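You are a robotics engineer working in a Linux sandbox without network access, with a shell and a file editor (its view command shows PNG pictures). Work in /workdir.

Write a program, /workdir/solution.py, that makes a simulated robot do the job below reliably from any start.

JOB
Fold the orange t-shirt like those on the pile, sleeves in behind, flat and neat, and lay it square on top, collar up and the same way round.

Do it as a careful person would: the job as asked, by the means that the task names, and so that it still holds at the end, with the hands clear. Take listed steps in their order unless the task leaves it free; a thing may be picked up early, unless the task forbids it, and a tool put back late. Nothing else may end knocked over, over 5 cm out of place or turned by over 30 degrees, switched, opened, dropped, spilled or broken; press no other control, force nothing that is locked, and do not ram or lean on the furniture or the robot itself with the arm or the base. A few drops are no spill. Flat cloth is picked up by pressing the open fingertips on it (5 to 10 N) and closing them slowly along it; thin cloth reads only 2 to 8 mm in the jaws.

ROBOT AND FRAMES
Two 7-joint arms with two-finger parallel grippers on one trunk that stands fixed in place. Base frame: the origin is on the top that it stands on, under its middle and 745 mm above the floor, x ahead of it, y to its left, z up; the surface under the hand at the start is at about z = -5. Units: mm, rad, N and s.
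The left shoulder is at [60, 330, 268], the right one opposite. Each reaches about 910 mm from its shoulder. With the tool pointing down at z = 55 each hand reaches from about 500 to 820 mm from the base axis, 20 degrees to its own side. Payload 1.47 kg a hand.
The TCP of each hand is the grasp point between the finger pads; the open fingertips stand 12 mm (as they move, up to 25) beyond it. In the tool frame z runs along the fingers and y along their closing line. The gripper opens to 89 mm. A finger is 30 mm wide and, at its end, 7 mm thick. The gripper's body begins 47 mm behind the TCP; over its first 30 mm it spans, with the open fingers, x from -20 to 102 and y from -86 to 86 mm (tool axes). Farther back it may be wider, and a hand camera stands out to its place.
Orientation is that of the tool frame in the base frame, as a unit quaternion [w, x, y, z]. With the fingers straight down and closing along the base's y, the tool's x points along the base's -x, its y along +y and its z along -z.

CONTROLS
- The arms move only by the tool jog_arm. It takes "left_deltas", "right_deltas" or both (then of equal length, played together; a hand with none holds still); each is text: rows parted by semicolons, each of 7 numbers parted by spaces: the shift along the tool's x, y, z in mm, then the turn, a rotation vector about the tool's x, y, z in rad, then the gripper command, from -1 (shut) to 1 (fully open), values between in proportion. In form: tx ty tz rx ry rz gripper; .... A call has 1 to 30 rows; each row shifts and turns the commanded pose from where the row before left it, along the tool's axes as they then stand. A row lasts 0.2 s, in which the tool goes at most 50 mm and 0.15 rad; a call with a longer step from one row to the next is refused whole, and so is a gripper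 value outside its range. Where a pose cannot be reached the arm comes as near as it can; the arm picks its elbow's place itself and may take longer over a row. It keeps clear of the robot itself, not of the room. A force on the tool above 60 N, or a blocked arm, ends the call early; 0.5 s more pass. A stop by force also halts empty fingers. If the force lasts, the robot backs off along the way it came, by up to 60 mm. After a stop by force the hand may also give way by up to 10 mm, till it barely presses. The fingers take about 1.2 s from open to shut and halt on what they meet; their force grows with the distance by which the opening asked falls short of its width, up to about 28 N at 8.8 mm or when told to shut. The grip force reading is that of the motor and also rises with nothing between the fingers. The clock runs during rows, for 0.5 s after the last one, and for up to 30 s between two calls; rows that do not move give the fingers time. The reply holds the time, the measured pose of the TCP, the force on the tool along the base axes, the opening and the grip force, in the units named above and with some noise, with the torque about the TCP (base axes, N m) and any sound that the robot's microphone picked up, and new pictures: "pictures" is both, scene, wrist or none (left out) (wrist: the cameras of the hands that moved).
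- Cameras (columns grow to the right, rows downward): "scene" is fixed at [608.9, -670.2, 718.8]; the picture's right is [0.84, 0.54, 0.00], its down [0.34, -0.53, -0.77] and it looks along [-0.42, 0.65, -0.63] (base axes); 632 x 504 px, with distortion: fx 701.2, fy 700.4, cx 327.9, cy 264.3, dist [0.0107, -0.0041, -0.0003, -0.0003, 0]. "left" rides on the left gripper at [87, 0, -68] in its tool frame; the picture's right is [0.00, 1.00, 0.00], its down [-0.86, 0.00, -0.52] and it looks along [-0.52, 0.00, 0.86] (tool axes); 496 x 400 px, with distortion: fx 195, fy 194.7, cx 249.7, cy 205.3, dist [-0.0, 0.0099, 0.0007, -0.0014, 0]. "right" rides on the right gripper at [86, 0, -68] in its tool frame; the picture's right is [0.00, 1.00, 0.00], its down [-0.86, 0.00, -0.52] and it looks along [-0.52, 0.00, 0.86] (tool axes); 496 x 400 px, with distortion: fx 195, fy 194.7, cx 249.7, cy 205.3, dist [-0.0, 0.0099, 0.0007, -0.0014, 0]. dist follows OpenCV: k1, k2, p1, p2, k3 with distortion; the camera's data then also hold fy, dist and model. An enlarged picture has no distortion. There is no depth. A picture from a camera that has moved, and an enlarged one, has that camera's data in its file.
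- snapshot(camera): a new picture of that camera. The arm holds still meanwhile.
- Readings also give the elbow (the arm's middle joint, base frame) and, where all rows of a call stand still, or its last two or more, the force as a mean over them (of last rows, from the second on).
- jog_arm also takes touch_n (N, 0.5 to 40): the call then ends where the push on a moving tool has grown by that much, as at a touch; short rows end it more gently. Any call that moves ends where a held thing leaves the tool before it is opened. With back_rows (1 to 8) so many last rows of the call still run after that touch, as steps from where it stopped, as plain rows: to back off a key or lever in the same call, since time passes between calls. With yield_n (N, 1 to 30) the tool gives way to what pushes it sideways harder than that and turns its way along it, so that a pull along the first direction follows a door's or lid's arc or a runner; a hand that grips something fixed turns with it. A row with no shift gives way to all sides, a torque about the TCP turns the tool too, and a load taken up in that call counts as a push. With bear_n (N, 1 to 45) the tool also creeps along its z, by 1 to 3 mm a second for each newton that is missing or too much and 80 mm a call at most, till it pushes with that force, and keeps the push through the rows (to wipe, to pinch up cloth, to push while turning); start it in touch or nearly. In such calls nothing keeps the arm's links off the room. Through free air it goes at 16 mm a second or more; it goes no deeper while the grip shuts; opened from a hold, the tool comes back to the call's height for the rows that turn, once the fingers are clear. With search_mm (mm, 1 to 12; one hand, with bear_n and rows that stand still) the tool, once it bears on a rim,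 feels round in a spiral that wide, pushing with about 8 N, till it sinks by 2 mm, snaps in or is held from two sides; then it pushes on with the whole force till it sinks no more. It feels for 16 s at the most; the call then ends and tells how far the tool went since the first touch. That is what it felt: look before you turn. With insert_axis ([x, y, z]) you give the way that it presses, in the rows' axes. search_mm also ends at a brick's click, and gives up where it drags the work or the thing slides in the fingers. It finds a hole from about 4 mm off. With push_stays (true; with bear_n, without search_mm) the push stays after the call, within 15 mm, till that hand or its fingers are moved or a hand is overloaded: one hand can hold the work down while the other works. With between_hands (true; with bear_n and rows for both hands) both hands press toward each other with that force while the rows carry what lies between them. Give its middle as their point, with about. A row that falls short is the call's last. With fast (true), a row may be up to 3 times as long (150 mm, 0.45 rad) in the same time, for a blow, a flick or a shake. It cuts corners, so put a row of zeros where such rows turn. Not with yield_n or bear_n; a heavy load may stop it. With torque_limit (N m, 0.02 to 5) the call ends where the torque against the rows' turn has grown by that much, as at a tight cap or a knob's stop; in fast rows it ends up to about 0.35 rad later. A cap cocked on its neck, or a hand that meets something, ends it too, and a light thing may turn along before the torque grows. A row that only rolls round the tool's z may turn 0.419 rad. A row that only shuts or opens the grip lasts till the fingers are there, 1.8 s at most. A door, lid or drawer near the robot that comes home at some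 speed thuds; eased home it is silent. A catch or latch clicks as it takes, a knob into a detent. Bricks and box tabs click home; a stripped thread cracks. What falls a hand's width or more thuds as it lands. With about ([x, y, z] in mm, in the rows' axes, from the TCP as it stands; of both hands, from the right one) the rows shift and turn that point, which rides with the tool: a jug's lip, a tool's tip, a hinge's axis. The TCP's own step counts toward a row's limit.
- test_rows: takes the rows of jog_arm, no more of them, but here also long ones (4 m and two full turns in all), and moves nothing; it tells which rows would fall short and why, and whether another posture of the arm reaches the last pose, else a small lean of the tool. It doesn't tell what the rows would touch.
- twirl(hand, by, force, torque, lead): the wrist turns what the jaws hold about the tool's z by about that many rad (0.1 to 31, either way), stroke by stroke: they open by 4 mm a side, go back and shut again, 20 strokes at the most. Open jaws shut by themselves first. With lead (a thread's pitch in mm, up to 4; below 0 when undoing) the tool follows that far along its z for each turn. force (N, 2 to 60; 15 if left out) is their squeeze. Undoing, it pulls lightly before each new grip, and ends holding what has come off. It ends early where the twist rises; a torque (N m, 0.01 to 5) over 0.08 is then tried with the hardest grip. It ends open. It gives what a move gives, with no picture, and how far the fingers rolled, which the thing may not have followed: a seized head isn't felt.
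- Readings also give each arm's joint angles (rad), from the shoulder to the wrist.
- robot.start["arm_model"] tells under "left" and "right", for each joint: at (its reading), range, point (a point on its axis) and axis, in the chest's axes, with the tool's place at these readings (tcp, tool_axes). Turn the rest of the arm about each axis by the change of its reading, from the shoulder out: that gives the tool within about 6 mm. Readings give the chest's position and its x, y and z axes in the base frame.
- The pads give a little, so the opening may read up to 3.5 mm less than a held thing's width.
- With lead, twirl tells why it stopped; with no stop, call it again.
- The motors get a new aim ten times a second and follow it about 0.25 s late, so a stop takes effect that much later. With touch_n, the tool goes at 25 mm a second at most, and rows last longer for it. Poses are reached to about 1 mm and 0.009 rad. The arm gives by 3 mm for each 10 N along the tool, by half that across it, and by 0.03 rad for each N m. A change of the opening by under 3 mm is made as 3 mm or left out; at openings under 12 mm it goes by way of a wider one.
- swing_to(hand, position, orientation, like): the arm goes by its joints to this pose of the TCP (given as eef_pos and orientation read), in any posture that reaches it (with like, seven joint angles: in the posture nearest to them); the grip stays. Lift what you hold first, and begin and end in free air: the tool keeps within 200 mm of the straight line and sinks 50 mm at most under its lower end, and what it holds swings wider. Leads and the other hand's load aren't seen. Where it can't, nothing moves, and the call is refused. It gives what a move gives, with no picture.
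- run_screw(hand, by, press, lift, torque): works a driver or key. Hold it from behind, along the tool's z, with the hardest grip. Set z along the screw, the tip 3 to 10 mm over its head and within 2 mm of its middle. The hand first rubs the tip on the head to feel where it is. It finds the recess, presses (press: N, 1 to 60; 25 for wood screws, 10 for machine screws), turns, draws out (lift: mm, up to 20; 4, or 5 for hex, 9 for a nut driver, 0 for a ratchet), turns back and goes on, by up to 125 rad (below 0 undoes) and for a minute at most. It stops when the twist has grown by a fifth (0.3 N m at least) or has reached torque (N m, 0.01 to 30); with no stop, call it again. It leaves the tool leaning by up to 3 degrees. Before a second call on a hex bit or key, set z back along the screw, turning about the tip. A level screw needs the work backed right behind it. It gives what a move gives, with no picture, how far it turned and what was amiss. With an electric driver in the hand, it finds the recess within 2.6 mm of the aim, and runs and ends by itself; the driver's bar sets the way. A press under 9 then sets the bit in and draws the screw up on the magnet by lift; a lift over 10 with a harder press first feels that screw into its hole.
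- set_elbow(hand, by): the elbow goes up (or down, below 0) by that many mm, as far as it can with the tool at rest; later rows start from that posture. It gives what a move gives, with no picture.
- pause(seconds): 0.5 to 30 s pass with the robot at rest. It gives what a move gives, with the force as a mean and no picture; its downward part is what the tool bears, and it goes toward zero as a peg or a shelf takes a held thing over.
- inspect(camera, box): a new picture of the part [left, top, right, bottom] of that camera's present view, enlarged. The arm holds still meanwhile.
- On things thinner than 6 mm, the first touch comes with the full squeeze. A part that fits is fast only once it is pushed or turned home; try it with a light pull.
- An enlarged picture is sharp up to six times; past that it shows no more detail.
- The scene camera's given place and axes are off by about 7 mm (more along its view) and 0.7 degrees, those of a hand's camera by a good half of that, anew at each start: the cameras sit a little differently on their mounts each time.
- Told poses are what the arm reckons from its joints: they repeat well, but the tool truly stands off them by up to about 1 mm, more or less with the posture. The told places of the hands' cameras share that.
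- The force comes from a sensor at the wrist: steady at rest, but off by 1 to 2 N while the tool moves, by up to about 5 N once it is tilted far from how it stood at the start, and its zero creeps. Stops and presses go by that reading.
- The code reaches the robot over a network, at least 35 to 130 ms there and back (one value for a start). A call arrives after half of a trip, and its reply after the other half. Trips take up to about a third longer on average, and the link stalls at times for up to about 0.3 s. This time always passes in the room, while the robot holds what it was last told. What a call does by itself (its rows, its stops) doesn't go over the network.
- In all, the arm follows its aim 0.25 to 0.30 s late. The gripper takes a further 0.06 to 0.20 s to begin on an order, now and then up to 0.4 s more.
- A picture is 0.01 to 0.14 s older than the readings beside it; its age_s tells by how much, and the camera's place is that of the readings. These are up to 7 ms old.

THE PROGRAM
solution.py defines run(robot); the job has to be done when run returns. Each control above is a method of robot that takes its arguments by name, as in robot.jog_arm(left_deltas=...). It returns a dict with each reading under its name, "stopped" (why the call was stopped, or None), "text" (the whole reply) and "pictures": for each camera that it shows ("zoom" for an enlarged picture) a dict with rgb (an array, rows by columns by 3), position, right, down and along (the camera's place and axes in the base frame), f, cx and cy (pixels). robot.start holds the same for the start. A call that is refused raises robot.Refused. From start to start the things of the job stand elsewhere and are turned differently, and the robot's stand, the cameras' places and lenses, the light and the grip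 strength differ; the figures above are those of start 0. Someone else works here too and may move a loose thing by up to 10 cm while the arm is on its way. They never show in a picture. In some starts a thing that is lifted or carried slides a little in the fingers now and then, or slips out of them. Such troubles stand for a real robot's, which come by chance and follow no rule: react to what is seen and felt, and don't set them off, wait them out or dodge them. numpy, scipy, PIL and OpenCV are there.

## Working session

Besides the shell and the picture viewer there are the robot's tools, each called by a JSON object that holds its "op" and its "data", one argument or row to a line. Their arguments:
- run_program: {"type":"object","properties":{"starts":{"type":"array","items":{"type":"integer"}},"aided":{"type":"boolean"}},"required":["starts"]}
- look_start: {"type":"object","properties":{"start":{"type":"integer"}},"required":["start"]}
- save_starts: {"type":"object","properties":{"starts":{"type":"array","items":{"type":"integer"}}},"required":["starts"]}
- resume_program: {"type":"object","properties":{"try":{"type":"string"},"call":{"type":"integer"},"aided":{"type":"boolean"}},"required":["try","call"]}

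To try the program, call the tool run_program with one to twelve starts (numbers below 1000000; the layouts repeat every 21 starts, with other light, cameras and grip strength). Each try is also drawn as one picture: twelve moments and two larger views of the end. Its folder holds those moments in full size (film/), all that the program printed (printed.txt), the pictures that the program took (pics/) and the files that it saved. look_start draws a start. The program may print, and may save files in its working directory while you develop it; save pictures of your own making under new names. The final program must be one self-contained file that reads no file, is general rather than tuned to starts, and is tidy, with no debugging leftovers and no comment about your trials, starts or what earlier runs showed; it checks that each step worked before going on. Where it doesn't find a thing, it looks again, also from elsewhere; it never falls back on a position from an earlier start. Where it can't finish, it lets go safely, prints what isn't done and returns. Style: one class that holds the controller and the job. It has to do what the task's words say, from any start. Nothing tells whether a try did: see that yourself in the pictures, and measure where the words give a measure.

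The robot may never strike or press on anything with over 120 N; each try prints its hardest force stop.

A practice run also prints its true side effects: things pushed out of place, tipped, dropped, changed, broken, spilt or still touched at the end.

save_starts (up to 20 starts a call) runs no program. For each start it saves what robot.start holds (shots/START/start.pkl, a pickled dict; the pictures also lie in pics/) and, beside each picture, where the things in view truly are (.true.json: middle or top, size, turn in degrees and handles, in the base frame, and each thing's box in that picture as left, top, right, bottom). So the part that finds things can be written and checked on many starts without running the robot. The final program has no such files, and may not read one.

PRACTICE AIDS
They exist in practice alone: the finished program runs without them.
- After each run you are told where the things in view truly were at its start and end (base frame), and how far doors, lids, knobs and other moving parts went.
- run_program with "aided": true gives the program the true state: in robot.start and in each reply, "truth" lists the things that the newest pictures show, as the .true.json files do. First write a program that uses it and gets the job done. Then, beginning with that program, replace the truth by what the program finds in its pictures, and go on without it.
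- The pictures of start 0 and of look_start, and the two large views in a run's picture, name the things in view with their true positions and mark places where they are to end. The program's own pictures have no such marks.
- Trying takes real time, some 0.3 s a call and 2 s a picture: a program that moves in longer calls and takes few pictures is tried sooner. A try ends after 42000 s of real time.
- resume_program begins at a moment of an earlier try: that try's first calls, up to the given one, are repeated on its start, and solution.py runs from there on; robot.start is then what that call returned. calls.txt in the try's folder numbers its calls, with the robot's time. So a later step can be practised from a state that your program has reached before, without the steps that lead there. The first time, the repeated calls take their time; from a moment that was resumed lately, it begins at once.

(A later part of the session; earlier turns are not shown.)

```bash
cd /workdir && cmp solution.py old/final_092.py && echo same && wc -l solution.py && ls -d runs/09* 2>/dev/null | head -30; ls; diff -r src old/src_092
```

```text
same
1622 solution.py
runs/091_start105018
runs/092_start126001
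runs/092_start126002
runs/092_start126003
runs/092_start126006
runs/092_start126010
runs/092_start126012
runs/092_start126014
runs/092_start126015
runs/092_start126016
runs/092_start126018
runs/092_start126019
runs/092_start126039
runs/093_start126000
runs/093_start126004
runs/093_start126005
runs/093_start126007
runs/093_start126008
dev
old
pics
runs
shots
solution.py
src
start0
diff -r src/c_arm.py old/src_092/c_arm.py
129c129
<             return np.c_[rooms, (to_rod(centres, other + 100 * UP, other + 520 * UP) - 100 - RADII).min((0, 3))]
---
>             return np.c_[rooms, (to_rod(centres, other, other + 550 * UP) - 72 - RADII).min((0, 3))]
diff -r src/e_job.py old/src_092/e_job.py
180,181c180
<         plans = self.carries(packets, self.pile, along_outline(box(self.pile_half), 10))
<         return np.minimum([plan[0] for plan in plans], 120)
---
>         return np.minimum([plan[0] for plan in self.carries(packets, along_outline(box(self.pile_half), 10))], 120)
183,184c182,183
<     def carries(self, starts, goals, outline, bias=0.0, leeway=2):
<         """The plans to carry a folded shirt of some outline from one or several frames to one or several others.
---
>     def carries(self, packets, outline, bias=0.0, leeway=2):
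>         """For each of some frames, the plan to carry a folded shirt of some outline from there onto the pile.
189,192c188,191
<         for start, goal in itertools.product(np.atleast_2d(starts), np.atleast_2d(goals)):
<             goal = np.r_[goal[:2], wrap(goal[2], start[2] + bias)]
<             jobs.append(carry(placed(start, pick_up(edges, self.floor(start), top + LIFT)),
<                               placed(goal, set_down(edges, self.floor(goal)))))
---
>         for packet in packets:
>             goal = np.r_[self.pile[:2], wrap(self.pile[2], packet[2] + bias)]
>             jobs.append(carry(placed(packet, pick_up(edges, self.floor(packet), top + LIFT)),
>                               placed(goal, set_down(edges, top))))
205c204
<                  for cost, room, tracks in self.carries(packet, self.pile, outline, bias, leeway)]
---
>                  for cost, room, tracks in self.carries([packet], outline, bias, leeway)]
225c224
<         likely = np.argsort(costs + [plan[0] / 2 for plan in self.carries(goals, self.pile, outline)])[:5]
---
>         likely = np.argsort(costs + [plan[0] / 2 for plan in self.carries(goals, outline)])[:5]
229,243d227
<     def best_turn(self, packet, outline):
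<         """The same for setting it down on the table after a quarter turn, so that the arms need not cross."""
<         shifts = np.arange(-180, 181, 60)
<         goals = packet + mesh(shifts, shifts, QUARTER * SIDES).reshape(-1, 3)
<         rims = to_base(goals[:, None], outline[::10])
<         costs = 3 * cramp(np.minimum(self.to_things(rims), self.on_table(rims)).min(1) - 10)
<         goals, costs = goals[np.argsort(costs)[:60]], np.sort(costs)[:60]
< 
<         def both_ways(stops):
<             return zip(self.carries(packet, stops, outline, 0, 1), self.carries(stops, self.pile, outline, 0, 1))
< 
<         likely = np.argsort(costs + [first[0] + second[0] for first, second in both_ways(goals)])[:5]
<         return min(((costs[option] + first[0] + second[0], first, goals[option])
<                     for option in likely for first, second in both_ways(goals[option])), key=lambda option: option[0])
< 
576,577c560
<                 detours = [self.best_drag] + [self.best_turn] * int(abs(wrap(packet[2] - self.pile[2])) > 2.4)
<                 cost, detour, stop = min((best(packet, outline) for best in detours), key=lambda option: option[0])
---
>                 cost, detour, stop = self.best_drag(packet, outline)
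```

```bash
cd /workdir && sed -n 1,330p src/e_job.py
```

```text
    def see_shirt(self, places, height=4.0):
        """Looks where the shirt should be, and on until all of it shows. Returns the last map."""
        for _ in range(4):
            cells, warmth = self.look(places, height)
            outline = outline_of(cells, warmth > 0.45)
            if outline is None:
                outline = self.find_shirt(self.survey())
            elif depth_in(cv2.convexHull(places.astype(np.float32)), outline[::5]).min() > -35:
                break
            places = outline + 20 * unit(outline - centroid(outline))
        else:
            raise RuntimeError("the orange shirt does not come into full view")
        inside = depth_in(outline[::4], cells[::4, ::4].reshape(-1, 2)) > 6
        self.shirt = outline
        self.face_up = np.mean(warmth[::4, ::4].ravel()[inside] < 0.2) * area(outline) > 300
        return cells, warmth

    def find_shirt(self, shots):
        places, warmth = self.warmth(shots, np.array([200, 0]), 900, 10)
        outline = outline_of(places, warmth > 0.4)
        if outline is None:
            raise RuntimeError("no orange shirt is in sight")
        return outline

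    def see_pile(self):
        """Measures the pile's top shirt. Its frame heads toward the collar: the curved end, away from the emblem."""
        for _ in range(4):
            places, warmth = self.look(to_base(self.pile, box(self.pile_half + 25)), self.pile_height - 10)
            outline = outline_of(places, warmth < -0.3)
            if outline is None:
                self.find_pile(self.survey())
                continue
            pile, half = fit_box(outline, 0)
            shifted = norm(pile[:2] - self.pile[:2])
            pile, half = fit_box(outline, pile[2] + QUARTER * np.argmax(half))
            points, cells = to_frame(pile, outline), to_frame(pile, places)
            ends = points[np.abs(points[:, 1]) < 0.7 * half[1], 0]
            emblem = cells[(outside_box(cells, half) < -20) & (warmth > -0.15), 0]
            collar_ahead = np.ptp(ends[ends > 0]) - np.ptp(ends[ends < 0]) > np.mean([0, *emblem])
            self.pile, self.pile_half = pile + (0, 0, 0 if collar_ahead else np.pi), half + 3
            self.pile_shape = to_frame(self.pile, outline)
            if shifted < 30:
                return
        raise RuntimeError("the pile does not come into full view")

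    # ---------------------------------------------------------------- planning

    def site_costs(self, frames, footprint, pairs, wanted):
        """What frames cost by their heading, by how a footprint lies in them, and roughly by the hands' reach."""
        middle, frames = centroid(footprint), frames[:, None]
        cost = (5 * np.abs(wrap(frames[..., 2] - wanted)) + 0.02 * norm(to_base(frames, middle) - (380, 0)))[:, 0]
        for share, weight in ((1, 0.08), (0.8, 0.4), (0.5, 1.2)):
            ring = to_base(frames, along_outline(middle + share * (footprint - middle), 45))
            cost += (weight * cramp(self.on_table(ring) / 2 + 12) + 0.3 * cramp(self.to_things(ring))).sum(1)
        for pair in pairs:
            spots = to_base(frames, pair)
            reaches = norm(spots - self.shoulder[:, None, None, :2])
            left, right = cramp(np.minimum((reaches - 170) / 2, (820 - reaches) / 4))
            to_walls = np.min(self.walls[:, 2] - spots @ self.walls[:, :2].T, axis=2, initial=1e3)
            cost += np.minimum(left + right[:, ::-1], right + left[:, ::-1])[:, 0] / 2
            cost += cramp(np.minimum(to_walls - 60, norm(spots) - 85)).sum(1) / 2
        return cost

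    def site(self, footprint, pairs, tests, wanted, known=()):
        """The cost and the frame of the place where a footprint lies freely and the arms have room for their jobs.

        The footprint and the pairs of places that the hands must reach together are given in that frame, which
        should head as wanted. Each test tells what one of the jobs costs in each of several frames.
        """
        frames = mesh(np.arange(0, 700, 30.0), np.arange(-540, 541, 30.0), np.arange(32) * np.pi / 16).reshape(-1, 3)
        found = [(np.inf, None)]
        for count, spacing in ((30, 90), (90, 60), (40, 25), (40, 18), (30, 12), (30, 8), (30, 5)):
            if spacing < 50:
                leaders = np.repeat([frame for _, frame in found[:spacing // 3]], 30, axis=0)
                frames = leaders + self.random.normal(0, spacing, leaders.shape) * (1.3, 1.3, 0.006)
            rough, spots = self.site_costs(frames, footprint, pairs, wanted), to_base(frames[:, None], np.vstack(pairs))
            batch, known, best = list(known), (), found[0][0]
            rough[rough > best - 5] = np.inf
            if spacing < 50:
                rough += self.random.uniform(0, 60, len(rough))
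            while len(batch) < count and np.isfinite(rough).any():
                batch.append(frames[rough.argmin()])
                rough[norm(spots - spots[rough.argmin()]).max(1) < spacing] = np.inf
            frames, batch = frames[rough < 400], np.reshape(batch, (-1, 3))
            cost = self.site_costs(batch, footprint, pairs, wanted)
            for test in tests:
                if len(batch):
                    cost += test(batch)
                    cost, batch = cost[cost < best + 120], batch[cost < best + 120]
            found = sorted([*found, *zip(cost, batch)], key=lambda option: option[0])
        return found[0]

    def crease(self):
        """How far from the shirt's middle its sides are folded in; it spreads a little once it is doubled."""
        return self.pile_half[1] - 8

    def shape(self, folds):
        """The outline that the shirt should have after so many folds, in the frame of its hem."""
        if folds == 3:
            return along_outline(box((LENGTH / 4, self.pile_half[1])) + (LENGTH / 4 - 20, 0), 4)
        outline = along_outline(SHIRT, 4)
        for side in SIDES[:folds]:
            outline = along_outline(outline[side * outline[:, 1] < self.crease() + 2], 4)
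        return outline

    def next_fold(self, folds, outline, frame):
        """The job that makes the next fold in a shirt that has some outline in the frame of its hem."""
        if folds == 2:
            return placed(frame, fold_down(outline))
        places = to_base(frame, outline)
        places -= np.maximum(places @ self.edges[:, :2].T - self.edges[:, 2] + 14, 0) @ self.edges[:, :2]
        return placed(frame, fold_side(to_frame(frame, places), SIDES[folds] * self.crease()))

    def trial(self, job, leeway):
        """The test for a site that plans a job, which is given as a function of the frame."""
        return lambda frames: [plan[0] for plan in self.assign([self.footed(job(frame)) for frame in frames], leeway)]

    def folding_site(self, arrival, departure, known=()):
        """The cost and the frame of the best place to fold the shirt.

        Arrival gives the job that lays it in a frame, and departure is the test for what follows the folding.
        """
        def margins(frames):
            room = self.on_table(to_base(frames[:, None], SHIRT[[0, -1, 3, -4, 5, -6]]))
            past_hem = self.to_things(to_base(frames[:, None], PAST_HEM))
            return 3 * cramp(room + (15, 15, 55, 55, 30, 30)).sum(1) + 2 * cramp(past_hem + 15).sum(1)

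        folds = [self.trial(partial(self.next_fold, count, self.shape(count)), 0.8) for count in range(3)]
        pairs = [CORNERS, CORNERS + (LENGTH + 50, 0), np.array([HEM, SLEEVE]), np.array([HEM, SLEEVE]) * (1, -1)]
        tests = [margins, self.trial(arrival, 1.0), *folds, departure]
        return self.site(SHIRT * (1.05, 1), pairs, tests, self.pile[2] + np.pi, known)

    def staging_site(self, footprint, pair, arrival, onward, known=()):
        """The cost and the frame of the best place to lay the shirt face up, to be turned over onto the onward site."""
        tests = [arrival, self.trial(lambda frame: hang_by_hem(frame, to_base(frame, CORNERS), onward, True), 0.7)]
        return self.site(footprint, [CORNERS, pair], tests, onward[2] + np.pi, known)

    def floor(self, frame):
        """The height on which the folded shirt lies in a frame."""
        return (self.pile_height + 2) * self.on_pile(frame[:2])

    def with_pile(self, frame):
        """A copy of the controller, to plan as if the pile stood in some frame."""
        planner = copy.copy(self)
        planner.pile = frame
        return planner

    def plan_push(self, start, goal):
        beyond = goal + np.r_[25 * unit(goal[:2] - start[:2]), 0]
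        return self.with_pile(beyond).assign([push(self.pile_half, start, goal)], 1.0, 0.02)[0]

    def landing_cost(self, frame):
        """What it costs to lay the shirt on the pile in a frame or, once it lies there, to take it up again."""
        planner, edges, top = self.with_pile(frame), sides_of(self.pile_shape), self.pile_height
        brushing = cramp(2 * self.to_stands(to_base(frame, self.pile_shape - (RUN_IN, 0))).min() + 10)
        if self.stacked():
            return brushing + planner.assign([placed(frame, pick_up(edges, top, top + LIFT))], 0.3, 0.05)[0][0]
        job = placed(frame, set_down(edges, top))
        return brushing + min(planner.assign([job], leeway, 0.05)[0][0] + cost for leeway, cost in LEEWAYS)

    def berths(self):
        """The pile's frame and those to which it can be slid, and what it costs to lay the shirt on it in each."""
        frames, costs = [self.pile], [0]
        for side, skew, length in itertools.product(range(4), (0, -0.2, 0.2), range(50, 251, 50)):
            goal = np.r_[to_base(self.pile, length * toward(side * QUARTER + skew)), self.pile[2]]
            swept = to_base(np.linspace(self.pile, goal, 6)[1:, None], self.pile_shape[::10]).reshape(-1, 2)
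            to_shirt = np.inf if self.stacked() else -depth_in(self.shirt, swept).max()
            room = min(self.to_stands(swept).min(), self.on_table(swept).min() + 10, to_shirt - 15)
            if room < 8:
                continue
            there, back = self.plan_push(self.pile, goal), self.plan_push(goal, self.pile)
            if min(there[1], back[1]) > 3:
                frames.append(goal)
                costs.append(35 + 0.2 * length + 50 * abs(skew) + 1.5 * (there[0] + back[0]) + 2 * cramp(room))
        return np.array(frames), np.add(costs, [3 * self.landing_cost(frame) for frame in frames])

    def departure(self, frames):
        """What it costs to get the shirt onto the pile from each of some frames in which it is folded."""
        packets = np.c_[to_base(frames, centroid(self.shape(3))), frames[:, 2] + np.pi]
        plans = self.carries(packets, self.pile, along_outline(box(self.pile_half), 10))
        return np.minimum([plan[0] for plan in plans], 120)

    def carries(self, starts, goals, outline, bias=0.0, leeway=2):
        """The plans to carry a folded shirt of some outline from one or several frames to one or several others.

        The shirt goes round the arms' stands, and turns by the angle that is nearest to a bias.
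        """
        edges, top, jobs = sides_of(outline), self.floor(self.pile), []
        for start, goal in itertools.product(np.atleast_2d(starts), np.atleast_2d(goals)):
            goal = np.r_[goal[:2], wrap(goal[2], start[2] + bias)]
            jobs.append(carry(placed(start, pick_up(edges, self.floor(start), top + LIFT)),
                              placed(goal, set_down(edges, self.floor(goal)))))
            aloft = jobs[-1][len(SCOOP) + 1:][:4]
            off = aloft[..., :2].mean(1, keepdims=True) - self.shoulder[:, :2]
            beyond = np.sqrt(np.maximum(330 ** 2 - off[..., 1] ** 2, 120 ** 2)) - off[..., 0]
            aloft[..., 0] += beyond.max(1, initial=0, keepdims=True)
        return self.assign(jobs, np.clip(np.arange(len(jobs[0])) * 0.6 - 2.4, 0.3, leeway), 0.05)

    def best_carry(self, packet, outline):
        """The best plan to carry the folded shirt onto the pile.

        A hand that dips the collar comes down steeper, so as not to crush it, and stops short, as its side slides on.
        """
        plans = [(cost + extra, room, tracks) for (leeway, extra), bias in itertools.product(LEEWAYS, (1, -1))
                 for cost, room, tracks in self.carries(packet, self.pile, outline, bias, leeway)]
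        plan, ahead = min(plans, key=lambda plan: plan[0]), toward(self.pile[2])
        for hand, track in plan[2].items():
            dip = min(self.lean(hand, track[-5])[4:6] @ ahead, 0)
            track[-8:, :2] += np.outer((-90, -90, 10, 60, 60, 60, 60, 60), dip * ahead)
        return plan

    def best_drag(self, packet, outline):
        """The best drag to where both hands get at the folded shirt: its cost with the carry's, its plan and goal."""
        jobs, goals, costs = [], [], []
        for angle, length, turn in itertools.product((np.pi, QUARTER, -QUARTER), (60, 120, 180, 240), (0, -0.3, 0.3)):
            edge = edge_of(outline, angle)
            shift = length * toward(angle + turn / 2) + turned(edge[:2], turn) - edge[:2]
            goals.append(np.r_[to_base(packet, shift), packet[2] + turn])
            jobs.append(drag(edge, packet, goals[-1]))
            swept = to_base(np.linspace(packet, goals[-1], 4)[1:, None], outline[::10])
            room = min(self.to_things(swept).min() + 15, self.on_table(swept).min() + 25)
            costs.append(3 * cramp(room) + 0.05 * length + 25 * (angle != np.pi) + 6000 * abs(turn) / length)
        plans = self.assign(jobs, 0.3)
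        costs = np.add(costs, [plan[0] for plan in plans])
        likely = np.argsort(costs + [plan[0] / 2 for plan in self.carries(goals, self.pile, outline)])[:5]
        cost, best = min((costs[option] + self.best_carry(goals[option], outline)[0], option) for option in likely)
        return cost, plans[best], goals[best]

    def best_turn(self, packet, outline):
        """The same for setting it down on the table after a quarter turn, so that the arms need not cross."""
        shifts = np.arange(-180, 181, 60)
        goals = packet + mesh(shifts, shifts, QUARTER * SIDES).reshape(-1, 3)
        rims = to_base(goals[:, None], outline[::10])
        costs = 3 * cramp(np.minimum(self.to_things(rims), self.on_table(rims)).min(1) - 10)
        goals, costs = goals[np.argsort(costs)[:60]], np.sort(costs)[:60]

        def both_ways(stops):
            return zip(self.carries(packet, stops, outline, 0, 1), self.carries(stops, self.pile, outline, 0, 1))

        likely = np.argsort(costs + [first[0] + second[0] for first, second in both_ways(goals)])[:5]
        return min(((costs[option] + first[0] + second[0], first, goals[option])
                    for option in likely for first, second in both_ways(goals[option])), key=lambda option: option[0])

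    # ---------------------------------------------------------------- handling cloth

    def on_pile(self, place):
        return self.to_pile(place) < -10

    def stacked(self):
        """Whether the shirt, as last seen, lies on the pile."""
        return self.on_pile(centroid(self.shirt))

    def footed(self, job):
        """A job that begins with a pinch, the pinch raised where the cloth lies on the pile."""
        job[:3, :, 2] += self.pile_height * self.on_pile(job[0, :, :2])
        return job

    def reach_for(self, plan):
        """Brings the hands over the places where a plan begins. Returns their tracks."""
        _, room, tracks = plan
        if room < -8:
            raise RuntimeError("the arms have no room for the next step")
        self.approach(tracks)
        self.under_way = tracks
        return tracks

    def take_hold(self, job, leeway, thickness=THIN):
        """Pinches some thickness of cloth where a job begins. Returns the rest of each hand's track."""
        tracks = self.reach_for(self.assign([self.footed(job)], leeway)[0])
        empty = list(tracks)
        for wider, least in ((0, thickness), (12, thickness), (26, THIN)):
            spots = {hand: tracks[hand][1] + way((0, 0), 0, 0, opening=wider) for hand in empty}
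            self.move({hand: [raised(spot, spot[2] + 25), spot] for hand, spot in spots.items()}, step=30)
            self.move({hand: shutting(spot, tracks[hand][2, :2]) for hand, spot in spots.items()}, bear_n=7)
            empty = [hand for hand in tracks if not self.holds(hand, least)]
            if not empty:
                return {hand: track[2:] for hand, track in tracks.items()}
            self.move({hand: [opened(self.state[hand], 26)] for hand in empty})
        raise RuntimeError("the fingers did not catch the cloth")

    def holds(self, hand, least=THIN):
        return least < self.read(hand, "opening") < 18

    def let_go(self):
        """Lays what the hands hold back by the way that they came, opens them and lifts them clear."""
        def try_move(tracks):
            try:
                self.move(tracks)
            except RuntimeError as trouble:
                print(f"While letting go: {trouble}.")

        if any(self.holds(hand) for hand in self.under_way):
            ways = {hand: subdivide(track[2:], 4) for hand, track in self.under_way.items()}
            nearest = np.argmin(sum(norm(ways[hand][:, :3] - self.state[hand][:3]) for hand in ways))
            try_move({hand: opened(ways[hand][max(nearest - 1, 0)::-1], self.state[hand][6]) for hand in ways})
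        self.under_way = {}
        try_move({hand: [opened(state, max(state[6], 40))] for hand, state in enumerate(self.state)})
        try_move({hand: [raised(state, HOVER + self.pile_height)] for hand, state in enumerate(self.state)})
        # An arm that can't rise straight is folded or stretched too far.
        for hand, outward in itertools.product(HANDS, (0, 60, -60)):
            if self.state[hand][2] < HOVER:
                aside = way(outward * toward(self.azimuth(hand, self.state[hand])), 0, 0)
                try_move({hand: [raised(self.state[hand] + aside, HOVER + self.pile_height)]})

    def attempt(self, step, *arguments):
        """Runs a step, and lets go safely if it fails. Tells whether it went through."""
        try:
            step(*arguments)
            return True
        except RuntimeError as trouble:
            print(f"Trouble in {step.__name__}: {trouble}.")
            self.let_go()
            return False

    # ---------------------------------------------------------------- the job

    def get_ready(self):
        """Finds the table, the pile and the shirt, and feels the heights of the first two."""
        shots = self.survey()
        self.read_room(shots)
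        self.shirt = self.find_shirt(shots)
        places = mesh(np.arange(200, 600, 25.0), np.arange(-400, 401, 25.0)).reshape(-1, 2)
        free = np.min([self.on_table(places), self.to_things(places), -depth_in(self.shirt, places)], axis=0)
        level = self.touch(places[np.argmax(np.minimum(free, 130) - 0.1 * norm(places - (400, 0)))], 60, -25)
        self.table_z += level
        self.state = [self.read_state(hand) for hand in HANDS]
        self.read_room(shots)
        self.pile_height = self.touch(self.pile[:2], 90, 10)
        self.see_pile()
        self.way_back = [self.pile]
```

```bash
cd /workdir && sed -n 330,700p src/e_job.py
```

```text
        self.way_back = [self.pile]

    def slide_pile(self, goal):
        """Pushes the pile to a frame, unless it stands there. Each push goes nearly square to one of its sides."""
        for _ in range(5):
            start, load, stacked = self.pile, to_frame(self.pile, self.shirt), self.stacked()
            shift = to_frame(start, goal[:2])
            length = np.abs(shift).max()
            if length < 20:
                return
            shift = np.where(np.abs(shift) < length, np.clip(shift, -length / 4, length / 4), shift)
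            turn = np.clip(wrap(goal[2] - start[2]), -length / 500, length / 500)
            end = np.r_[to_base(start, shift), start[2] + turn]
            (hand, track), = self.reach_for(self.plan_push(start, end)).items()
            self.move({hand: self.kept_clear(hand, track[1:])}, step=20)
            self.pile = end
            if stacked:
                self.see_shirt(to_base(end, load), self.floor(end) + 10)
                guess = end + np.r_[centroid(self.shirt) - to_base(end, centroid(load)), 0]
                self.pile = fit_points(load, self.shirt, guess)
            else:
                self.see_pile()
        raise RuntimeError("the pile does not slide to where it should stand")

    def slide_aside(self, berth):
        """Slides the pile to another frame, and notes from where, to slide it back in the end."""
        if norm(berth - self.pile) > 1:
            self.way_back.append(self.pile)
            self.slide_pile(berth)

    def make_room(self):
        """Slides the pile along if it leaves too little room for folding, or if a hand can't reach it."""
        def crowding(frames):
            room = outside_box(to_frame(berths[:, None, None], to_base(frames[:, None], needed)), self.pile_half)
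            return costs[:, None] + cramp(room - 20).sum(2)

        needed = np.vstack([along_outline(SHIRT, 45), SHIRT * (0.5, 0.3) + (100, 0), PAST_HEM])
        berths, costs = self.berths()
        bare_table = self.with_pile(self.pile + (1e4, 0, 0))
        _, site = bare_table.folding_site(lay_by_hem, lambda frames: crowding(frames).min(0))
        self.slide_aside(berths[crowding(site[None]).argmin()])

    def lies_as(self, folds, slack=32):
        """Whether the shirt, as last seen, has the outline of one with so many folds. If so, its frame is kept."""
        shape = self.shape(folds)
        body = shape[np.abs(shape[:, 1]) < HEM[1] + 3]
        guess = self.frame + np.r_[centroid(self.shirt) - to_base(self.frame, centroid(shape)), 0]
        frame = fit_points(body[self.on_table(to_base(guess, body)) > 15], self.shirt, guess)
        body = to_base(frame, body)
        missing = -depth_in(self.shirt, body[self.on_table(body) > 5]).min()
        surplus = -depth_in(shape, to_frame(frame, self.shirt[::2])).min()
        if missing > slack or surplus > (28, 65, 65, 30)[folds]:
            return False
        self.frame = frame
        return True

    def ready_to_fold(self):
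        """Whether the flat shirt lies on its face, where the arms have room for all the folds."""
        plans = (self.assign([self.next_fold(folds, self.shape(folds), self.frame)], 0.8)[0] for folds in range(3))
        return not self.face_up and all(room > -5 for _, room, _ in plans)

    def lies_smooth(self):
        """Whether the flat shirt shows its full width and both sleeves, and so hides no pleat."""
        return self.lies_as(0, 22) and np.outer(SIDES, to_frame(self.frame, self.shirt)[:, 1]).max(1).min() > 175

    def best_tip(self):
        """The place and the inward heading of the shirt's most jutting tip that a hand gets at."""
        middle, tips = centroid(self.shirt), corners_of(self.shirt)
        inward = heading(middle - tips)
        spots = tips + np.where(self.to_pile(tips) < 15, 45, 12)[:, None] * toward(inward)
        plans = self.assign([self.footed(np.array(pinch(*grip, 28))[:, None]) for grip in zip(spots, inward)], 2.5)
        best = np.argmax(norm(tips - middle) - [cramp(plan[1] + 15) for plan in plans])
        return spots[best], inward[best]

    def trail_out(self, site):
        """Draws the heap out by a tip. Returns its two ends, the one that was held first."""
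        (spot, inward), ends = self.best_tip(), np.array([(440, 0), (10, 0)])
        tests = [self.trial(lambda frame: hang_by_ends(to_base(frame, ends), SHORT_DRAW, site), 2.0),
                 self.trial(partial(trail, spot, inward), 2.5)]
        footprint = np.array([(-20, 0), (40, 100), (300, 70), (480, 0), (300, -70), (40, -100)])
        _, lane = self.site(footprint, [ends], tests, site[2] + QUARTER)
        self.move(self.take_hold(trail(spot, inward, lane), 2.5))
        self.see_shirt(to_base(lane, box((250, 140)) + (230, 0)))
        held = outermost(self.shirt, toward(lane[2]))
        return [held, self.shirt[np.argmax(norm(self.shirt - held))]]

    def hang(self, job, leeway, shakes):
        """Lifts the shirt as a job says, shakes it so many times where it hangs highest, and lays it down."""
        tracks = self.take_hold(job, leeway)
        self.move({hand: track[:-7] for hand, track in tracks.items()})
        if shakes:
            self.move({hand: [track[-8] - way((0, 0), 70, 0), track[-8]] * shakes for hand, track in tracks.items()},
                      step=130, turn=0.38, fast=True)
        self.move({hand: track[-7:] for hand, track in tracks.items()})

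    def hanging_site(self, draw, onward, spots=None, known=()):
        """The best place to lay the shirt after it has hung by two spots; if none are given, they lie near it."""
        tips = np.array([(draw + 10, 225), (draw + 10, -225)])
        arrival = self.trial(lambda at: hang_by_ends(to_base(at, tips) if spots is None else spots, draw, at), 2.2)
        if known and arrival(known)[0] < 20:
            return known[0]
        return self.staging_site(box((draw / 2, 190)) + (draw / 2, 0), tips, arrival, onward, known)[1]

    def free_hem(self, onward, ends=None):
        """Hangs the shirt by two ends, if need be those of the heap, and then by others, till the hem falls free."""
        known = []
        if ends is None:
            known = [self.hanging_site(SHORT_DRAW, onward)]
            ends = self.trail_out(known[0])
        for exchanged in (1, 0, 1, 0, 1):
            draw, shakes = (SHORT_DRAW, 0) if known else (LONG_DRAW, 3)
            spots = np.array([end + 10 * unit(self.shirt[norm(self.shirt - end) < 40].mean(0) - end) for end in ends])
            site, known = self.hanging_site(draw, onward, spots, known), []
            self.hang(hang_by_ends(spots, draw, site), 2.5, shakes)
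            self.see_shirt(to_base(site, [(-10, 200), (draw + 50, 260), (draw + 50, -260), (-10, -200)]))
            if hem := find_hem(self.shirt):
                # Laid down by its sleeves, the shirt has its collar flopped over the emblem.
                self.face_up |= np.cos(hem[0][2] - site[2]) > 0.8
                return
            ends = [outermost(self.shirt, toward(site[2] + 1.1 * side)) for side in SIDES]
            ends[exchanged] = outermost(self.shirt, -toward(site[2]))
        raise RuntimeError("the hem does not come free")

    def sound_ends(self):
        """Two ends of a shirt that lies out with a part doubled over: both sleeves, or those of its better side."""
        sleeves = np.array([outermost(self.shirt, toward(self.frame[2] + 1.2 * side)) for side in SIDES])
        better = np.argmax(norm(sleeves - centroid(self.shirt)))
        if self.random.random() < 0.5:
            sleeves[1 - better] = outermost(self.shirt, toward(self.frame[2] + 2.4 * SIDES[better]))
        return sleeves

    def turn_over(self, hem, onward, onward_cost, leeway):
        """Lifts the shirt by its hem, shakes the sleeves down and lays it out: face down if it can, else face up."""
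        cost, flip = np.inf, True
        if self.face_up:
            cost, site = self.folding_site(partial(hang_by_hem, *hem, flip=True), self.departure, [onward])
        if cost > onward_cost + 50:
            arrival = self.trial(partial(hang_by_hem, *hem, flip=not self.face_up), leeway)
            detour, stage = self.staging_site(SHIRT, CORNERS + (LENGTH + 50, 0), arrival, onward)
            if cost > onward_cost + detour + 20:
                site, flip = stage, not self.face_up
        self.hang(hang_by_hem(*hem, site, flip), leeway, 3)
        self.frame = site
        self.see_shirt(to_base(site, SHIRT))

    def spread(self):
        """Brings the shirt to lie flat on its face, and once more if it then lies rumpled.

        Where hanging it by the hem doesn't help, it takes other ends.
        """
        cost, onward = self.folding_site(lay_by_hem, self.departure)
        self.see_shirt(self.shirt, 8)
        failures = doubled = rumpled = 0
        for _ in range(14):
            hem = failures < 2 and doubled < 2 and find_hem(self.shirt)
            if hem and self.attempt(self.turn_over, hem, onward, cost, 1 + 1.5 * failures):
                failures, doubled = 0, 0 if self.lies_as(0) else doubled + 1 + (area(self.shirt) < 0.85 * area(SHIRT))
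                if not doubled and self.ready_to_fold():
                    if rumpled or self.lies_smooth():
                        return
                    rumpled += 1
            elif not hem and self.attempt(self.free_hem, onward, self.sound_ends() if doubled else None):
                failures = doubled = 0
            else:
                failures, doubled = failures + 1 if hem else 0, 0
                self.see_shirt(self.shirt, 8)
        raise RuntimeError("the shirt does not come to lie flat on its face")

    def fold_once(self, job, thickness):
        self.move(self.take_hold(job, 0.8, thickness), step=35)

    def fold(self):
        """Folds both sides in about the collar, tucks in what sticks out, and folds the collar down on the hem."""
        folds = tucks = 0
        for _ in range(10):
            if folds < 2:
                self.frame[2] += 0.7 * find_collar(to_frame(self.frame, self.shirt)) / LENGTH
            outline, side = to_frame(self.frame, self.shirt), SIDES[folds - 1]
            tip = outline[np.argmax(np.abs(outline[:, 1]))] if folds == 2 else outermost(outline, (0, side))
            if tucks < 2 * folds and abs(tip[1]) > self.crease() + 14:
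                job, goal, tucks = placed(self.frame, tuck(tip, np.sign(tip[1]) * self.crease())), folds, tucks + 1
            else:
                job, goal = self.next_fold(folds, outline, self.frame), folds + 1
            goal = goal if self.attempt(self.fold_once, job, THICK if goal == 3 else THIN) else folds
            self.see_shirt(to_base(self.frame, self.shape(goal)), (4, 8, 8, 14)[goal])
            if self.lies_as(folds + 1):
                folds += 1
            elif not self.lies_as(folds):
                break
            if folds == 3:
                return
        raise RuntimeError("a fold did not come out neatly")

    def packet(self):
        """The frame of the folded shirt, heading toward its collar.

        It must be square and of the pile's size, with some slack until it is pulled taut and patted on the pile.
        """
        packet, half = fit_box(self.shirt, self.frame[2] + np.pi)
        outline = to_frame(packet, self.shirt)
        oversize = np.ptp(outline, axis=0) - np.ptp(self.pile_shape, axis=0) - 4
        jut, lack = outside_box(outline, half).max(), -depth_in(outline, self.pile_shape).min()
        slack = 0 if self.stacked() else 4
        if not self.face_up or max(np.abs(oversize).max() - 21, jut - 15, lack - 24) > slack:
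            raise RuntimeError("the folded shirt is out of shape")
        self.frame[2] = packet[2] - np.pi
        return packet

    def shift(self, plan):
        """Scoops the folded shirt up, moves it as planned, and leaves once the fingers have opened."""
        tracks = {hand: self.kept_clear(hand, track, 0.41) for hand, track in self.reach_for(plan).items()}
        self.move({hand: [*subdivide(track[1:4], 4), track[4]] for hand, track in tracks.items()})
        if not all(map(self.holds, tracks)):
            raise RuntimeError("the fingers did not catch the folded shirt")
        self.move({hand: track[5:-3] for hand, track in tracks.items()}, step=32)
        self.command(self.robot.pause, seconds=0.5)
        self.move({hand: track[-3:] for hand, track in tracks.items()}, step=25)

    def pat(self):
        """Pats the folded shirt flat on the pile."""
        (hand, track), = self.reach_for(self.assign([placed(self.pile, pats(self.pile_height))], 1.0)[0]).items()
        self.move({hand: self.kept_clear(hand, track)}, step=20)

    def see_packet(self, frame):
        """Looks at the folded shirt, which should lie in a frame, and at what shows of the pile under it."""
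        cells, warmth = self.see_shirt(to_base(frame, box(self.pile_half + 10)), self.floor(frame) + 10)
        rim = outline_of(cells, (warmth > 0.45) | (warmth < -0.3))
        bare = to_frame(self.pile, rim[depth_in(self.shirt, rim) < -8])
        if self.floor(centroid(self.shirt)) != self.floor(frame):
            self.see_shirt(self.shirt, self.floor(centroid(self.shirt)) + 10)
        elif self.floor(frame) and len(bare) > 30:
            back = fit_points(bare, self.pile_shape, np.zeros(3))
            self.pile = np.r_[to_base(self.pile, to_frame(back, np.zeros(2))), self.pile[2] - back[2]]

    def stack(self):
        """Lays the folded shirt on the pile and pats it flat, and lays it anew until it lies smooth and square."""
        packet = self.packet()
        self.see_pile()
        for patience in range(6):
            if (not patience or self.stacked()) and self.landing_cost(self.pile) > 35:
                berths, costs = self.berths()
                self.attempt(self.slide_aside, berths[costs.argmin()])
                packet = self.packet()
            outline = to_frame(packet, self.shirt)
            plan, goal = self.best_carry(packet, outline), self.pile
            if (plan[1] < 0 or plan[0] > 50 * (1 + patience)) and not self.stacked():
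                detours = [self.best_drag] + [self.best_turn] * int(abs(wrap(packet[2] - self.pile[2])) > 2.4)
                cost, detour, stop = min((best(packet, outline) for best in detours), key=lambda option: option[0])
                if cost < plan[0] or plan[1] < -8:
                    plan, goal = detour, stop
            if self.attempt(self.shift, plan):
                packet, self.frame[2] = goal, goal[2] + np.pi
            self.see_packet(packet)
            if self.stacked() and self.attempt(self.pat):
                self.see_packet(self.pile)
            packet, outline = self.packet(), to_frame(self.pile, self.shirt)
            off = np.abs([extreme(outline, 0) - extreme(self.pile_shape, 0) for extreme in (np.min, np.max)]).max()
            smooth = waviness(outline[outline[:, 0] < outline[:, 0].max() - 55]) < 2.5 + patience / 5
            if smooth and off < 21 + patience and abs(wrap(packet[2] - self.pile[2])) < 0.15:
                return
        raise RuntimeError("the folded shirt does not come to lie smooth and square on the pile")

    def fold_and_stack(self):
        self.spread()
        self.fold()
        self.stack()

    def do_job(self):
        if not any(self.attempt(self.get_ready) for _ in range(3)):
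            print("Not done: the shirt and the pile could not both be found, so nothing is folded.")
            return
        self.attempt(self.make_room)
        stacked = any(self.attempt(self.fold_and_stack) for _ in range(ROUNDS))
        for frame in reversed(self.way_back):
            any(self.attempt(self.slide_pile, frame) for _ in range(2))
        if norm(self.pile[:2] - self.way_back[0][:2]) > 45:
            print("Not done: the pile is not back in its place.")
        if stacked:
            print("The orange shirt lies folded on the pile.")
        else:
            print("Not done: the orange shirt does not lie neatly folded on the pile.")
```

```bash
cd /workdir && cat dev/dr.sh dev/build.sh dev/final.sh; cat dev/t18.py; nproc; ls dev
```

```text
cd /workdir; dev/build.sh; python3 dev/dry.py $@ 2>&1 | grep -v "^Done" | uniq | cut -c1-220 | tail -60; cd /tmp/mock; for i in ${@:-$(seq 0 19)}; do grep -H "WHY.*=" start$i/log.txt | sed 's/.log.txt.*WHY//' | head -4; done
#!/bin/bash
cd /workdir; cat src/[a-y]_*.py src/z_dev.py dev/exp.py > solution.py; python3 -m py_compile solution.py; rm -rf __pycache__
#!/bin/bash
cd /workdir; cat src/[a-y]_*.py src/final_tail.txt > solution.py; python3 -m py_compile solution.py; rm -rf __pycache__
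import sys;sys.path.insert(0,'/workdir/dev')
from plan import *
def tw(s,plan):
    T=[s.lean(h,t) for h,t in plan[2].items()];a=turned(unit(T[0][:,:2]-T[1][:,:2]),-QUARTER)
    d=[dot(t[:,4:6],a) for t in T];return f'cost {plan[0]:.0f} room {plan[1]:.0f} dips pick {d[0][4]:.2f} {d[1][4]:.2f} land {d[0][-5]:.2f} {d[1][-5]:.2f}'
def one(n):
    s=room(n);s.pile=np.array([175,-88,-.14]);s.pile_height=38;s.table_z=-10;s.pile_shape=along_outline(box(s.pile_half-3),2)
    pk=np.array([[280,235,2.9],[270,190,2.75]][n//21%2],float);o=along_outline(box((110,88)),2);s.shirt=to_base(pk,o);out=[]
    for b in ([175,-88,-.14],[187,-37,-.05]):
        p=s.with_pile(np.array(b));out.append(f'{n} pile {b} '+tw(p,p.best_carry(pk,o)))
    for b in ([175,-88,-.14],[187,-37,-.05]):
        p=s.with_pile(np.array(b));c,plan,g=p.best_turn(pk,o);out.append("   first "+tw(p,plan))
        out.append(f'{n} pile {b} drag {c:.0f} ({plan[0]:.0f}) to {g.round(1)} gap {p.to_pile(to_base(g,o)).min():.0f} '+tw(p,p.best_carry(g,o)))
    return "\n".join(out)
if __name__=='__main__':
    import multiprocessing as mp
    print("\n".join(mp.Pool(2).map(one,[18,39],1)))
2
__pycache__
balls.py
base.py
berth.py
build.sh
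cache.bin
cache.py
coll.py
core.py
dent.py
dr.sh
dry.py
ed.py
endtop.py
exp.py
exp024.py
exp040.py
exp052.py
exp054.py
exp055.py
exp060.py
exp066.py
exp076.py
exp088.py
exp091.py
exp_resume.py
fd.py
fin.py
final.sh
fitballs.py
land.py
last.py
lib.py
m.png
m2.png
meas.py
mock.py
mont.py
neck.py
neck2.py
nullfit.py
own.py
pics.py
pile.py
pileseq.py
pk.py
pl.sh
plan.py
probe.py
pv.py
res.py
rows.py
seq.py
seq2.py
show.py
slv.py
strip.py
surv.py
t14.py
t18.py
twist.py
two.py
two2.py
two3.py
view.py
walls.py
why.py
zs.py
```

{"op": "run_program", "data": {
  "starts": [126009,126011,126013,126017,126020]
}}

```text
start 126009: the program ran to its end; ended at 378 s after 110 calls; force stops 0; side effects: none; picture: runs/094_start126009/film.png
truly, at the start (base frame, mm): orange t-shirt middle [240.0, -14.0, 24.0], its own corners (two of the hem, then the upper outer ends) [[258.0, -7.0, 0.0], [195.0, 14.0, 0.0], [154.0, 26.0, 4.0], [339.0, -25.0, 0.0]], the middle of its top edge [164.0, 72.0, 0.0], 24% lying open; folded blue t-shirt middle [277.0, -471.0, 30.0], turned -102.0 degrees; folded green t-shirt middle [287.0, -474.0, 9.0], turned -105.0 degrees
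truly, at the end (base frame, mm): orange t-shirt middle [270.0, -471.0, 51.0], its own corners (two of the hem, then the upper outer ends) [[334.0, -473.0, 46.0], [331.0, -511.0, 53.0], [321.0, -430.0, 54.0], [297.0, -499.0, 48.0]], the middle of its top edge [384.0, -497.0, 42.0], 29% lying open
The orange shirt lies folded on the pile.

start 126011: the program ran to its end; ended at 394 s after 115 calls; force stops 0; side effects: none; picture: runs/094_start126011/film.png
truly, at the start (base frame, mm): orange t-shirt middle [267.0, 179.0, 24.0], its own corners (two of the hem, then the upper outer ends) [[250.0, 187.0, -1.0], [279.0, 127.0, -1.0], [298.0, 89.0, 3.0], [207.0, 257.0, -1.0]], the middle of its top edge [258.0, 64.0, -1.0], 24% lying open; folded blue t-shirt middle [349.0, 539.0, 29.0], turned 96.0 degrees; folded green t-shirt middle [338.0, 530.0, 8.0], turned 94.0 degrees
truly, at the end (base frame, mm): orange t-shirt middle [367.0, 544.0, 53.0], its own corners (two of the hem, then the upper outer ends) [[288.0, 522.0, 41.0], [288.0, 570.0, 46.0], [294.0, 563.0, 59.0], [400.0, 532.0, 46.0]], the middle of its top edge [252.0, 525.0, 41.0], 27% lying open
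The orange shirt lies folded on the pile.

start 126013: the program ran to its end; ended at 399 s after 114 calls; force stops 0; side effects: none; picture: runs/094_start126013/film.png
truly, at the start (base frame, mm): orange t-shirt middle [224.0, -48.0, 16.0], its own corners (two of the hem, then the upper outer ends) [[205.0, -49.0, -8.0], [259.0, -87.0, -8.0], [294.0, -111.0, -4.0], [134.0, -7.0, -9.0]], the middle of its top edge [271.0, -152.0, -8.0], 24% lying open; folded blue t-shirt middle [351.0, 439.0, 22.0], turned 99.0 degrees; folded green t-shirt middle [340.0, 427.0, 1.0], turned 96.0 degrees
truly, at the end (base frame, mm): orange t-shirt middle [362.0, 445.0, 43.0], its own corners (two of the hem, then the upper outer ends) [[297.0, 412.0, 40.0], [280.0, 462.0, 39.0], [322.0, 443.0, 41.0], [317.0, 479.0, 41.0]], the middle of its top edge [252.0, 423.0, 34.0], 28% lying open
The orange shirt lies folded on the pile.

start 126017: the program ran to its end; ended at 796 s after 195 calls; force stops 0; side effects: none; picture: runs/094_start126017/film.png
truly, at the start (base frame, mm): orange t-shirt middle [279.0, -84.0, 17.0], its own corners (two of the hem, then the upper outer ends) [[297.0, -78.0, -7.0], [235.0, -53.0, -7.0], [196.0, -37.0, -3.0], [376.0, -102.0, -7.0]], the middle of its top edge [209.0, 8.0, -7.0], 24% lying open; folded blue t-shirt middle [369.0, -346.0, 23.0], turned -97.0 degrees; folded green t-shirt middle [378.0, -342.0, 2.0], turned -99.0 degrees
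truly, at the end (base frame, mm): orange t-shirt middle [362.0, -340.0, 45.0], its own corners (two of the hem, then the upper outer ends) [[438.0, -307.0, 41.0], [420.0, -404.0, 42.0], [416.0, -342.0, 58.0], [401.0, -331.0, 41.0]], the middle of its top edge [465.0, -349.0, 35.0], 29% lying open
The orange shirt lies folded on the pile.

start 126020: the program ran to its end; ended at 525 s after 142 calls; force stops 0; side effects: none; picture: runs/094_start126020/film.png
truly, at the start (base frame, mm): orange t-shirt middle [255.0, -284.0, 19.0], its own corners (two of the hem, then the upper outer ends) [[238.0, -276.0, -5.0], [269.0, -335.0, -5.0], [289.0, -373.0, -1.0], [193.0, -207.0, -5.0]], the middle of its top edge [250.0, -399.0, -5.0], 24% lying open; folded blue t-shirt middle [309.0, 124.0, 25.0], turned 89.0 degrees; folded green t-shirt middle [298.0, 121.0, 4.0], turned 86.0 degrees
truly, at the end (base frame, mm): orange t-shirt middle [330.0, 139.0, 48.0], its own corners (two of the hem, then the upper outer ends) [[263.0, 109.0, 42.0], [274.0, 173.0, 41.0], [302.0, 87.0, 53.0], [271.0, 115.0, 54.0]], the middle of its top edge [213.0, 147.0, 37.0], 27% lying open
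The orange shirt lies folded on the pile.
```

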